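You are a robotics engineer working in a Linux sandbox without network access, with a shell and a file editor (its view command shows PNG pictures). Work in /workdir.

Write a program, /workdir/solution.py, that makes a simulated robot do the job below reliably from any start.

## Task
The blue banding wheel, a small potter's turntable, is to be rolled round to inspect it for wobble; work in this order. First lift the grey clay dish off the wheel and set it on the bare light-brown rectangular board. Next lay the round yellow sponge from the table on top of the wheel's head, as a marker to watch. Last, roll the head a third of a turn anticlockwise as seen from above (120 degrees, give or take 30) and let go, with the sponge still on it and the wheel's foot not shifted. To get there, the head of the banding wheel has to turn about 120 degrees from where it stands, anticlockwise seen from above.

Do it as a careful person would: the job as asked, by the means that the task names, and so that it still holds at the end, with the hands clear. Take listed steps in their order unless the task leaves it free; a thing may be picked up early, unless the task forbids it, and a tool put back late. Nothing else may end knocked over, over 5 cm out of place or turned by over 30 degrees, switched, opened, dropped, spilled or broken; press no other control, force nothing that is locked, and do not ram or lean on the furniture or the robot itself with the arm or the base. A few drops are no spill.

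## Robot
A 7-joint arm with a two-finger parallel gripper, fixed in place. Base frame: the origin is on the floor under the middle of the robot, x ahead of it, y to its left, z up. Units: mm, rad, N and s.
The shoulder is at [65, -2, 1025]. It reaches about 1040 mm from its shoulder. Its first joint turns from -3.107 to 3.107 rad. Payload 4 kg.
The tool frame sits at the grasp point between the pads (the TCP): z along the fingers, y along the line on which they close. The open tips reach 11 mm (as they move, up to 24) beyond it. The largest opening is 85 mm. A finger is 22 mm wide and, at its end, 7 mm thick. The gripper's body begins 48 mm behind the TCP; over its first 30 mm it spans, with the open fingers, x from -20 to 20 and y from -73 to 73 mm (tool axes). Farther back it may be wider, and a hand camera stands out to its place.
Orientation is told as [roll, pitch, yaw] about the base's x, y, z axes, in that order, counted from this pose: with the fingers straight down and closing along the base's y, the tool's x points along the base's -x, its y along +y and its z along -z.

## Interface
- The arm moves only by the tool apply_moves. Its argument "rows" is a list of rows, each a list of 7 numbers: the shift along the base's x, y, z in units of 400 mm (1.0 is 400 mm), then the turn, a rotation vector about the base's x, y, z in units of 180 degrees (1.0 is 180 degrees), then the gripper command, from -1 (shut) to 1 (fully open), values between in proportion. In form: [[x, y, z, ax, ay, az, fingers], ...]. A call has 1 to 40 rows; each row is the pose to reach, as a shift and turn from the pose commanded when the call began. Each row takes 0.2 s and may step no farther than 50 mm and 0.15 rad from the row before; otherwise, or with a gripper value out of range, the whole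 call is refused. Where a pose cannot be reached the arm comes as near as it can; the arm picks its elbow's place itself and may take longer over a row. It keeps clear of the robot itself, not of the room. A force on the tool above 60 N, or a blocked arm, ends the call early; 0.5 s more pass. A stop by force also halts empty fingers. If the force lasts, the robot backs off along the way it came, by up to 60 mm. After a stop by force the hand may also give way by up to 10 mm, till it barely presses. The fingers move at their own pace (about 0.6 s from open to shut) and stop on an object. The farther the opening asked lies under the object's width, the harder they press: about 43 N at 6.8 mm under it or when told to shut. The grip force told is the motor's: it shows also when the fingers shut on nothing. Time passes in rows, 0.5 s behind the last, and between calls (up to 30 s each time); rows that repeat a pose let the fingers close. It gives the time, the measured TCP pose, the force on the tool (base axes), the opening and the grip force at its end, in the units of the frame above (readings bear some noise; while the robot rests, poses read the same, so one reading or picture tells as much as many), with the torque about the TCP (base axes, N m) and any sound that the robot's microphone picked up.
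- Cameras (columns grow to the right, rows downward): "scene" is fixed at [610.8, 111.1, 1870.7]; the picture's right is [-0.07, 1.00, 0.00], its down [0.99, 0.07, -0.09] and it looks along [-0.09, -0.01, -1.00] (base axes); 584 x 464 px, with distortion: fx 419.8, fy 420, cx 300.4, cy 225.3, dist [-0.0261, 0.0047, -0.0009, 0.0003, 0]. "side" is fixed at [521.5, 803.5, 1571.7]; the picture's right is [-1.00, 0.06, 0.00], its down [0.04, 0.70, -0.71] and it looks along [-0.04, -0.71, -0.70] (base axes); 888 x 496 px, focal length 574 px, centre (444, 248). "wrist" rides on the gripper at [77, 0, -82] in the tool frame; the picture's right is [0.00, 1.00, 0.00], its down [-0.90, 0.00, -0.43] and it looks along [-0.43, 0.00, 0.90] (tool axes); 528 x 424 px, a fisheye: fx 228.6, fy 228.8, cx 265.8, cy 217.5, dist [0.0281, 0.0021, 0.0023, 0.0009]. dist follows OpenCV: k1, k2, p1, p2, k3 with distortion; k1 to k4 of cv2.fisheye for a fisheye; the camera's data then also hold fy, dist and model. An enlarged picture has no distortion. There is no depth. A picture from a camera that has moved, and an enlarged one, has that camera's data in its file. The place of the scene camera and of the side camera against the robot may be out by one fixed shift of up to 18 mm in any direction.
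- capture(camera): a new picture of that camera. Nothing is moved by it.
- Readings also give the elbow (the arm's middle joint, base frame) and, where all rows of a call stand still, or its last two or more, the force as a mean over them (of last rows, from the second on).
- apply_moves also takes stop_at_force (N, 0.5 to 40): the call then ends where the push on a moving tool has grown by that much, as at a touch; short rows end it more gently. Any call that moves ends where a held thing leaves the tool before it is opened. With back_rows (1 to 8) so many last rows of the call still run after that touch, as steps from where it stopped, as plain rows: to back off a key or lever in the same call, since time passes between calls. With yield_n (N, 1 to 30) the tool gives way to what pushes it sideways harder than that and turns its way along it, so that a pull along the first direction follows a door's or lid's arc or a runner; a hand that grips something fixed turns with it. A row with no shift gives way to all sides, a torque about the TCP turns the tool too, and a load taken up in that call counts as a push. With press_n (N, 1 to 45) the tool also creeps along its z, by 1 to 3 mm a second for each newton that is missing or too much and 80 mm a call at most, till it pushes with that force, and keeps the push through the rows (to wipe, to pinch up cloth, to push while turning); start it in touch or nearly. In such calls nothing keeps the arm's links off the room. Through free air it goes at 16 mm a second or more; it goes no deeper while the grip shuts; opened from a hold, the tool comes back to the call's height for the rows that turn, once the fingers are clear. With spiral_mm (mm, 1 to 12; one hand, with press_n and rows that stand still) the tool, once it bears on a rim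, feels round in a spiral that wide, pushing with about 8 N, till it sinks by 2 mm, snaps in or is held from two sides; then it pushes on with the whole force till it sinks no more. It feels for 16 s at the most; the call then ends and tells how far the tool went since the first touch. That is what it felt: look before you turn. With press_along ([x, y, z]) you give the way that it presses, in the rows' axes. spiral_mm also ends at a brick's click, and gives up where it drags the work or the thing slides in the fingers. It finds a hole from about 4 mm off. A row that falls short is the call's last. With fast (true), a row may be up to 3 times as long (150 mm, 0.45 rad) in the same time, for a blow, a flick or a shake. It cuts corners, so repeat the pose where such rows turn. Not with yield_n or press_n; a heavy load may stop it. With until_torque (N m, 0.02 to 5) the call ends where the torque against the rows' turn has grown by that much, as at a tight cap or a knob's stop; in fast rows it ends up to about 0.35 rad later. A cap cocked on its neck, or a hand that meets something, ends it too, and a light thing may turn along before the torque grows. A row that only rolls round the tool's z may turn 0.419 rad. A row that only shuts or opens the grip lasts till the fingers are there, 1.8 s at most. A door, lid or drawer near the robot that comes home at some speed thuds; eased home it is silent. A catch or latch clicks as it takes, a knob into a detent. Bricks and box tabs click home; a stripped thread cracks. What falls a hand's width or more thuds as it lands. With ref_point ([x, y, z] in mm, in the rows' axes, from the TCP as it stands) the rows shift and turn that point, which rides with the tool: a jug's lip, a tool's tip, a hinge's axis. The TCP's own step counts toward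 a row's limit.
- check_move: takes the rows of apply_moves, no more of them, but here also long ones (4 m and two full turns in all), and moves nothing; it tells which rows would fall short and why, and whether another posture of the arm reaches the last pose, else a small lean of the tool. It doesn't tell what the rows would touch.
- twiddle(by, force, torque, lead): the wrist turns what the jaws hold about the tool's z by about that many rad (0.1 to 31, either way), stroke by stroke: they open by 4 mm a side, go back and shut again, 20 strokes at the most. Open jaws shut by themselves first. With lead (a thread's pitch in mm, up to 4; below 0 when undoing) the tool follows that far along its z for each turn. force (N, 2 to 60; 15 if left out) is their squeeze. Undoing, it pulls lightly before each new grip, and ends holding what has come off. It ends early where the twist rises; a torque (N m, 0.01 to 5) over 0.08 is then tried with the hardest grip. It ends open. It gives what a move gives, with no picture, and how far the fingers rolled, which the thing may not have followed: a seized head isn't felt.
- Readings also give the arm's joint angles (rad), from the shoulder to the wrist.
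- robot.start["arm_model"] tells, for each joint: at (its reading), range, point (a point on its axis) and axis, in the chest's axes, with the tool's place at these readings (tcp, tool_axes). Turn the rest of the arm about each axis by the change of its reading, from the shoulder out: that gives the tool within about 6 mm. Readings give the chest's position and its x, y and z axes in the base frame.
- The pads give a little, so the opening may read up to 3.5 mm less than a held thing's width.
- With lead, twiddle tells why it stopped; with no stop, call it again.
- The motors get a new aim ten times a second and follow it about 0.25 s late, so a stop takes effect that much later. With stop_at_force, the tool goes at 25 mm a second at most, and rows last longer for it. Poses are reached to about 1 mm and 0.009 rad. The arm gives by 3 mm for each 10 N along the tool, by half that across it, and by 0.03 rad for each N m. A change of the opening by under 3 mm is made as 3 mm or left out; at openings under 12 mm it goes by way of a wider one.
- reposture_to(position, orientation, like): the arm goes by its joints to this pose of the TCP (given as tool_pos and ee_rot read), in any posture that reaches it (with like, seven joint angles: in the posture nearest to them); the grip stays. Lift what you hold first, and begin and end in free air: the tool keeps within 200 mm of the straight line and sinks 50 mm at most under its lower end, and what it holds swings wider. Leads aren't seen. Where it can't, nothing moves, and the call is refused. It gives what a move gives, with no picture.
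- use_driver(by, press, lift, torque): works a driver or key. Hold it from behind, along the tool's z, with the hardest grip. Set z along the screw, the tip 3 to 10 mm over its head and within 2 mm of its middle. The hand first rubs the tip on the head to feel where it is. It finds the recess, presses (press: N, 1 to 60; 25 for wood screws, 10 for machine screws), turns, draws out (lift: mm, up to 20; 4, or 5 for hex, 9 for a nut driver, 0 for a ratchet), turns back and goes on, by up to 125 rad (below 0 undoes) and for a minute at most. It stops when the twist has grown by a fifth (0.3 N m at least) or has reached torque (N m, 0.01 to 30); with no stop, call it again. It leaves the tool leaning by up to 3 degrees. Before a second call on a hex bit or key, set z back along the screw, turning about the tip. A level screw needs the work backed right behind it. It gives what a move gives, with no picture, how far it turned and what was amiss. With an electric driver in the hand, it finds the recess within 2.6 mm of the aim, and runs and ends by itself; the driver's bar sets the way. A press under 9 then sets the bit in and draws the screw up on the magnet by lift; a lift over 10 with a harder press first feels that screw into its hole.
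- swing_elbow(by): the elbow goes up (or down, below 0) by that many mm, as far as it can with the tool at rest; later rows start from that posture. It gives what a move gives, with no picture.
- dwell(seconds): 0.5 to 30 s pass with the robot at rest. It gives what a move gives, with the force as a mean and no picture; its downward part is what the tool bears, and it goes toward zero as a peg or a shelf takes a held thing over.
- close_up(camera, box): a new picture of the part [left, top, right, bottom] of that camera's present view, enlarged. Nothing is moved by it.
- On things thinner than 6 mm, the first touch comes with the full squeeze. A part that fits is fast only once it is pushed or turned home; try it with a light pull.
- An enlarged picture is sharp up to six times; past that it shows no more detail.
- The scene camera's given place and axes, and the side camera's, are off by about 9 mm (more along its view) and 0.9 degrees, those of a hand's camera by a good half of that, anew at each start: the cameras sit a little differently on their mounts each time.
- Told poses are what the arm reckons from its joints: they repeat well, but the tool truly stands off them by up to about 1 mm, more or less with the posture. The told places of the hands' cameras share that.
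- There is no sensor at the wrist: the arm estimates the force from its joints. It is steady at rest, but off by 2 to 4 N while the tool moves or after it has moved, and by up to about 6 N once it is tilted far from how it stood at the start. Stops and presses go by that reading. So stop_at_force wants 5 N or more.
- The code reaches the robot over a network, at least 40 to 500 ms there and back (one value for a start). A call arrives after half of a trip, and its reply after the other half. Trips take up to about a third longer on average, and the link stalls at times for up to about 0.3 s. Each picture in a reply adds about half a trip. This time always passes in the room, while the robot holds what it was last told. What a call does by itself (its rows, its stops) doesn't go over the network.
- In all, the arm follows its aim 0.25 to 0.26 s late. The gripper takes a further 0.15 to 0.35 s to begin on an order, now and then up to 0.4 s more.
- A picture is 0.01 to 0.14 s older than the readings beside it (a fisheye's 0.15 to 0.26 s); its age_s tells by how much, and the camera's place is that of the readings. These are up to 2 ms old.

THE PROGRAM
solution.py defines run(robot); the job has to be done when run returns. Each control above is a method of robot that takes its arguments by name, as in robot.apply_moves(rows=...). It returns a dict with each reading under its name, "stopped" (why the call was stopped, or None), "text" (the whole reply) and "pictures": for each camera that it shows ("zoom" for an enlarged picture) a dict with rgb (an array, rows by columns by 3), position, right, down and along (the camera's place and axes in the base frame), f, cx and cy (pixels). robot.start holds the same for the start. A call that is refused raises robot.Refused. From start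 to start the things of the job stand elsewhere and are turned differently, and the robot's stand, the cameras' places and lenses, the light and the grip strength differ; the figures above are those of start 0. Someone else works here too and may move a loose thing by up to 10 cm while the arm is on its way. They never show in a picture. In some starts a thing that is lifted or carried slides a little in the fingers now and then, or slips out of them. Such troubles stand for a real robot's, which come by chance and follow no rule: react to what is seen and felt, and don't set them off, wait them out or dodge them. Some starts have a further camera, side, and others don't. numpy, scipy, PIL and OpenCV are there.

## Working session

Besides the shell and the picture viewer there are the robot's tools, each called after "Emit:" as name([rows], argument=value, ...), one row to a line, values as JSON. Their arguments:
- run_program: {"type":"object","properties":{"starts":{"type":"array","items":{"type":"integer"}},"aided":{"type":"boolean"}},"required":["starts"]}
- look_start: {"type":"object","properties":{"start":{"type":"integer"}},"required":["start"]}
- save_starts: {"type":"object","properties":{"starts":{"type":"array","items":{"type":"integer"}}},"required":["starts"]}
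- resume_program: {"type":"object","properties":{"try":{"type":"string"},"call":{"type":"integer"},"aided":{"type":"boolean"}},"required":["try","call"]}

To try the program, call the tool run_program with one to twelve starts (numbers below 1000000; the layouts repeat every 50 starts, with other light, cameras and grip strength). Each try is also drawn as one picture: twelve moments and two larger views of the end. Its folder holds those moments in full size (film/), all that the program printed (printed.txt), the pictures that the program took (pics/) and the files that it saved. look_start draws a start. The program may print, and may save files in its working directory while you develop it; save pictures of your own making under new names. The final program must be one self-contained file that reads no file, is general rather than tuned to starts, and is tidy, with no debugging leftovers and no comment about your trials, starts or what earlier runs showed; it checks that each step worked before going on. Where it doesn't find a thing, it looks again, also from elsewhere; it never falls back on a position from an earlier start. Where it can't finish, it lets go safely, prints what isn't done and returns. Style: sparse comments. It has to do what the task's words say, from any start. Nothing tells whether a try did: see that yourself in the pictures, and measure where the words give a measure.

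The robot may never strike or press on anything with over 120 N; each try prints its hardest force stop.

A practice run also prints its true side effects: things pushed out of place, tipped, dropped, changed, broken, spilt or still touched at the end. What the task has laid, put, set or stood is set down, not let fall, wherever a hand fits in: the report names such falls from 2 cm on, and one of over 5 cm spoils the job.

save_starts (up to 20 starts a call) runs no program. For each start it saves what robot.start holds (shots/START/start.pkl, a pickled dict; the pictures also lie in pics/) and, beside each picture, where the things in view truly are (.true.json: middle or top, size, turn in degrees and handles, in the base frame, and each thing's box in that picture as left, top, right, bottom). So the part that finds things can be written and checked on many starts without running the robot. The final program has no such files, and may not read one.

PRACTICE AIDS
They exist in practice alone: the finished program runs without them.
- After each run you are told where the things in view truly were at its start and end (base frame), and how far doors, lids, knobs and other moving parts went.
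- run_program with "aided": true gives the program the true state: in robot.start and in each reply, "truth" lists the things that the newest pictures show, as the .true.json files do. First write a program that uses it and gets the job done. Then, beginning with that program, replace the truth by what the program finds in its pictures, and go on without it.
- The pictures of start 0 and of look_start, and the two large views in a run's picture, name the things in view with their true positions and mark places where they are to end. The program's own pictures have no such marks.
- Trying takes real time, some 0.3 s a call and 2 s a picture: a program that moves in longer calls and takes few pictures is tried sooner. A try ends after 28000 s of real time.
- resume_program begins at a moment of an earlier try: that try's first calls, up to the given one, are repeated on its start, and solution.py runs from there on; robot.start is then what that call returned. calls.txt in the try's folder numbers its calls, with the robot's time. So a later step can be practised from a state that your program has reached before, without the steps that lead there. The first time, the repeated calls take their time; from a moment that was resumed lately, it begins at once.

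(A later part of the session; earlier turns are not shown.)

View /workdir/runs/029_start331/film.png

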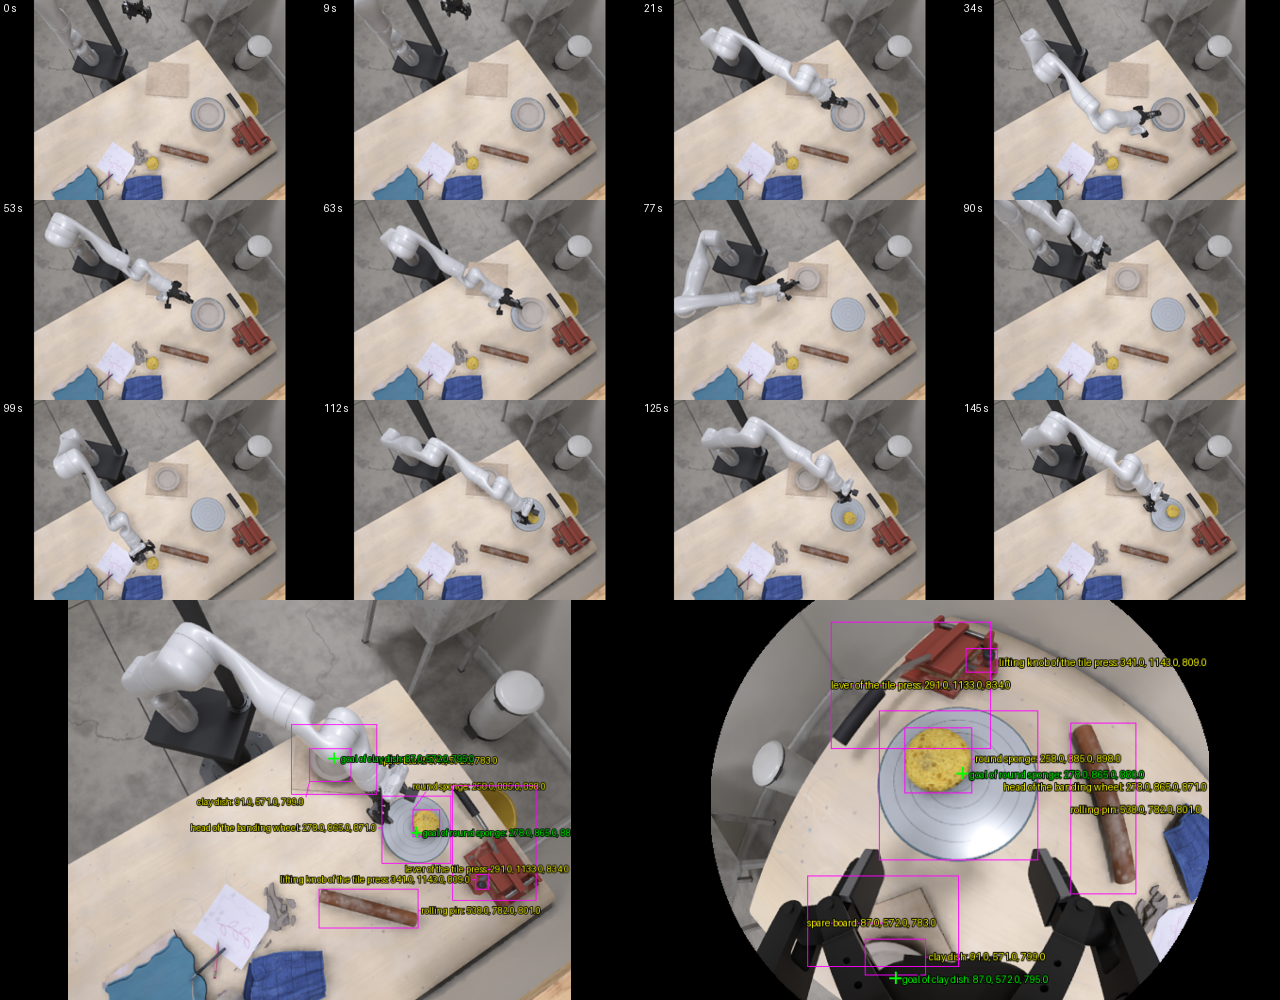

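```bash
cd /workdir && md5sum solution.py runs/029_start331/solution.py runs/028_start40/solution.py; grep -n "#" solution.py; grep -nE "open\(|pickle|truth|PLANS|sleep" solution.py; grep -n "print(" solution.py; python3 - <<'EOF'
import ast,re
src=open('/workdir/solution.py').read(); t=ast.parse(src)
names=[n.name for n in ast.walk(t) if isinstance(n,(ast.FunctionDef,ast.ClassDef))]+[x.id for n in t.body if isinstance(n,ast.Assign) for x in ast.walk(n.targets[0]) if isinstance(x,ast.Name)]
print('unused:',[n for n in names if len(re.findall(r'\b'+n+r'\b',src))<2])
EOF
```

```text
6c39f049fd232fdc43b38e3a69ad55b3  solution.py
6c39f049fd232fdc43b38e3a69ad55b3  runs/029_start331/solution.py
6c39f049fd232fdc43b38e3a69ad55b3  runs/028_start40/solution.py
15:MAST = np.array([-60.0, 165.0])  # the pole on the robot's own stand
17:# Sizes of the things, mm.
155:# A ring: radius, height, the channel that falls outward across it, the size of a clear fall.
273:    # The stained underside is only half as yellow as the top.
485:    # Looking
528:    # The wheel
588:    # The dish
765:    # The sponge
854:    # The turn
895:    # Letting go
889:                print(f"The head has turned by {np.degrees(turned):.0f} degrees.")
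891:                    print(f"The wheel's foot has shifted by {apart(self.wheel, stand):.0f} mm.")
920:        print(f"Stopped: {reason}. Not done: {', '.join(steps)}.")
unused: ['run']
```

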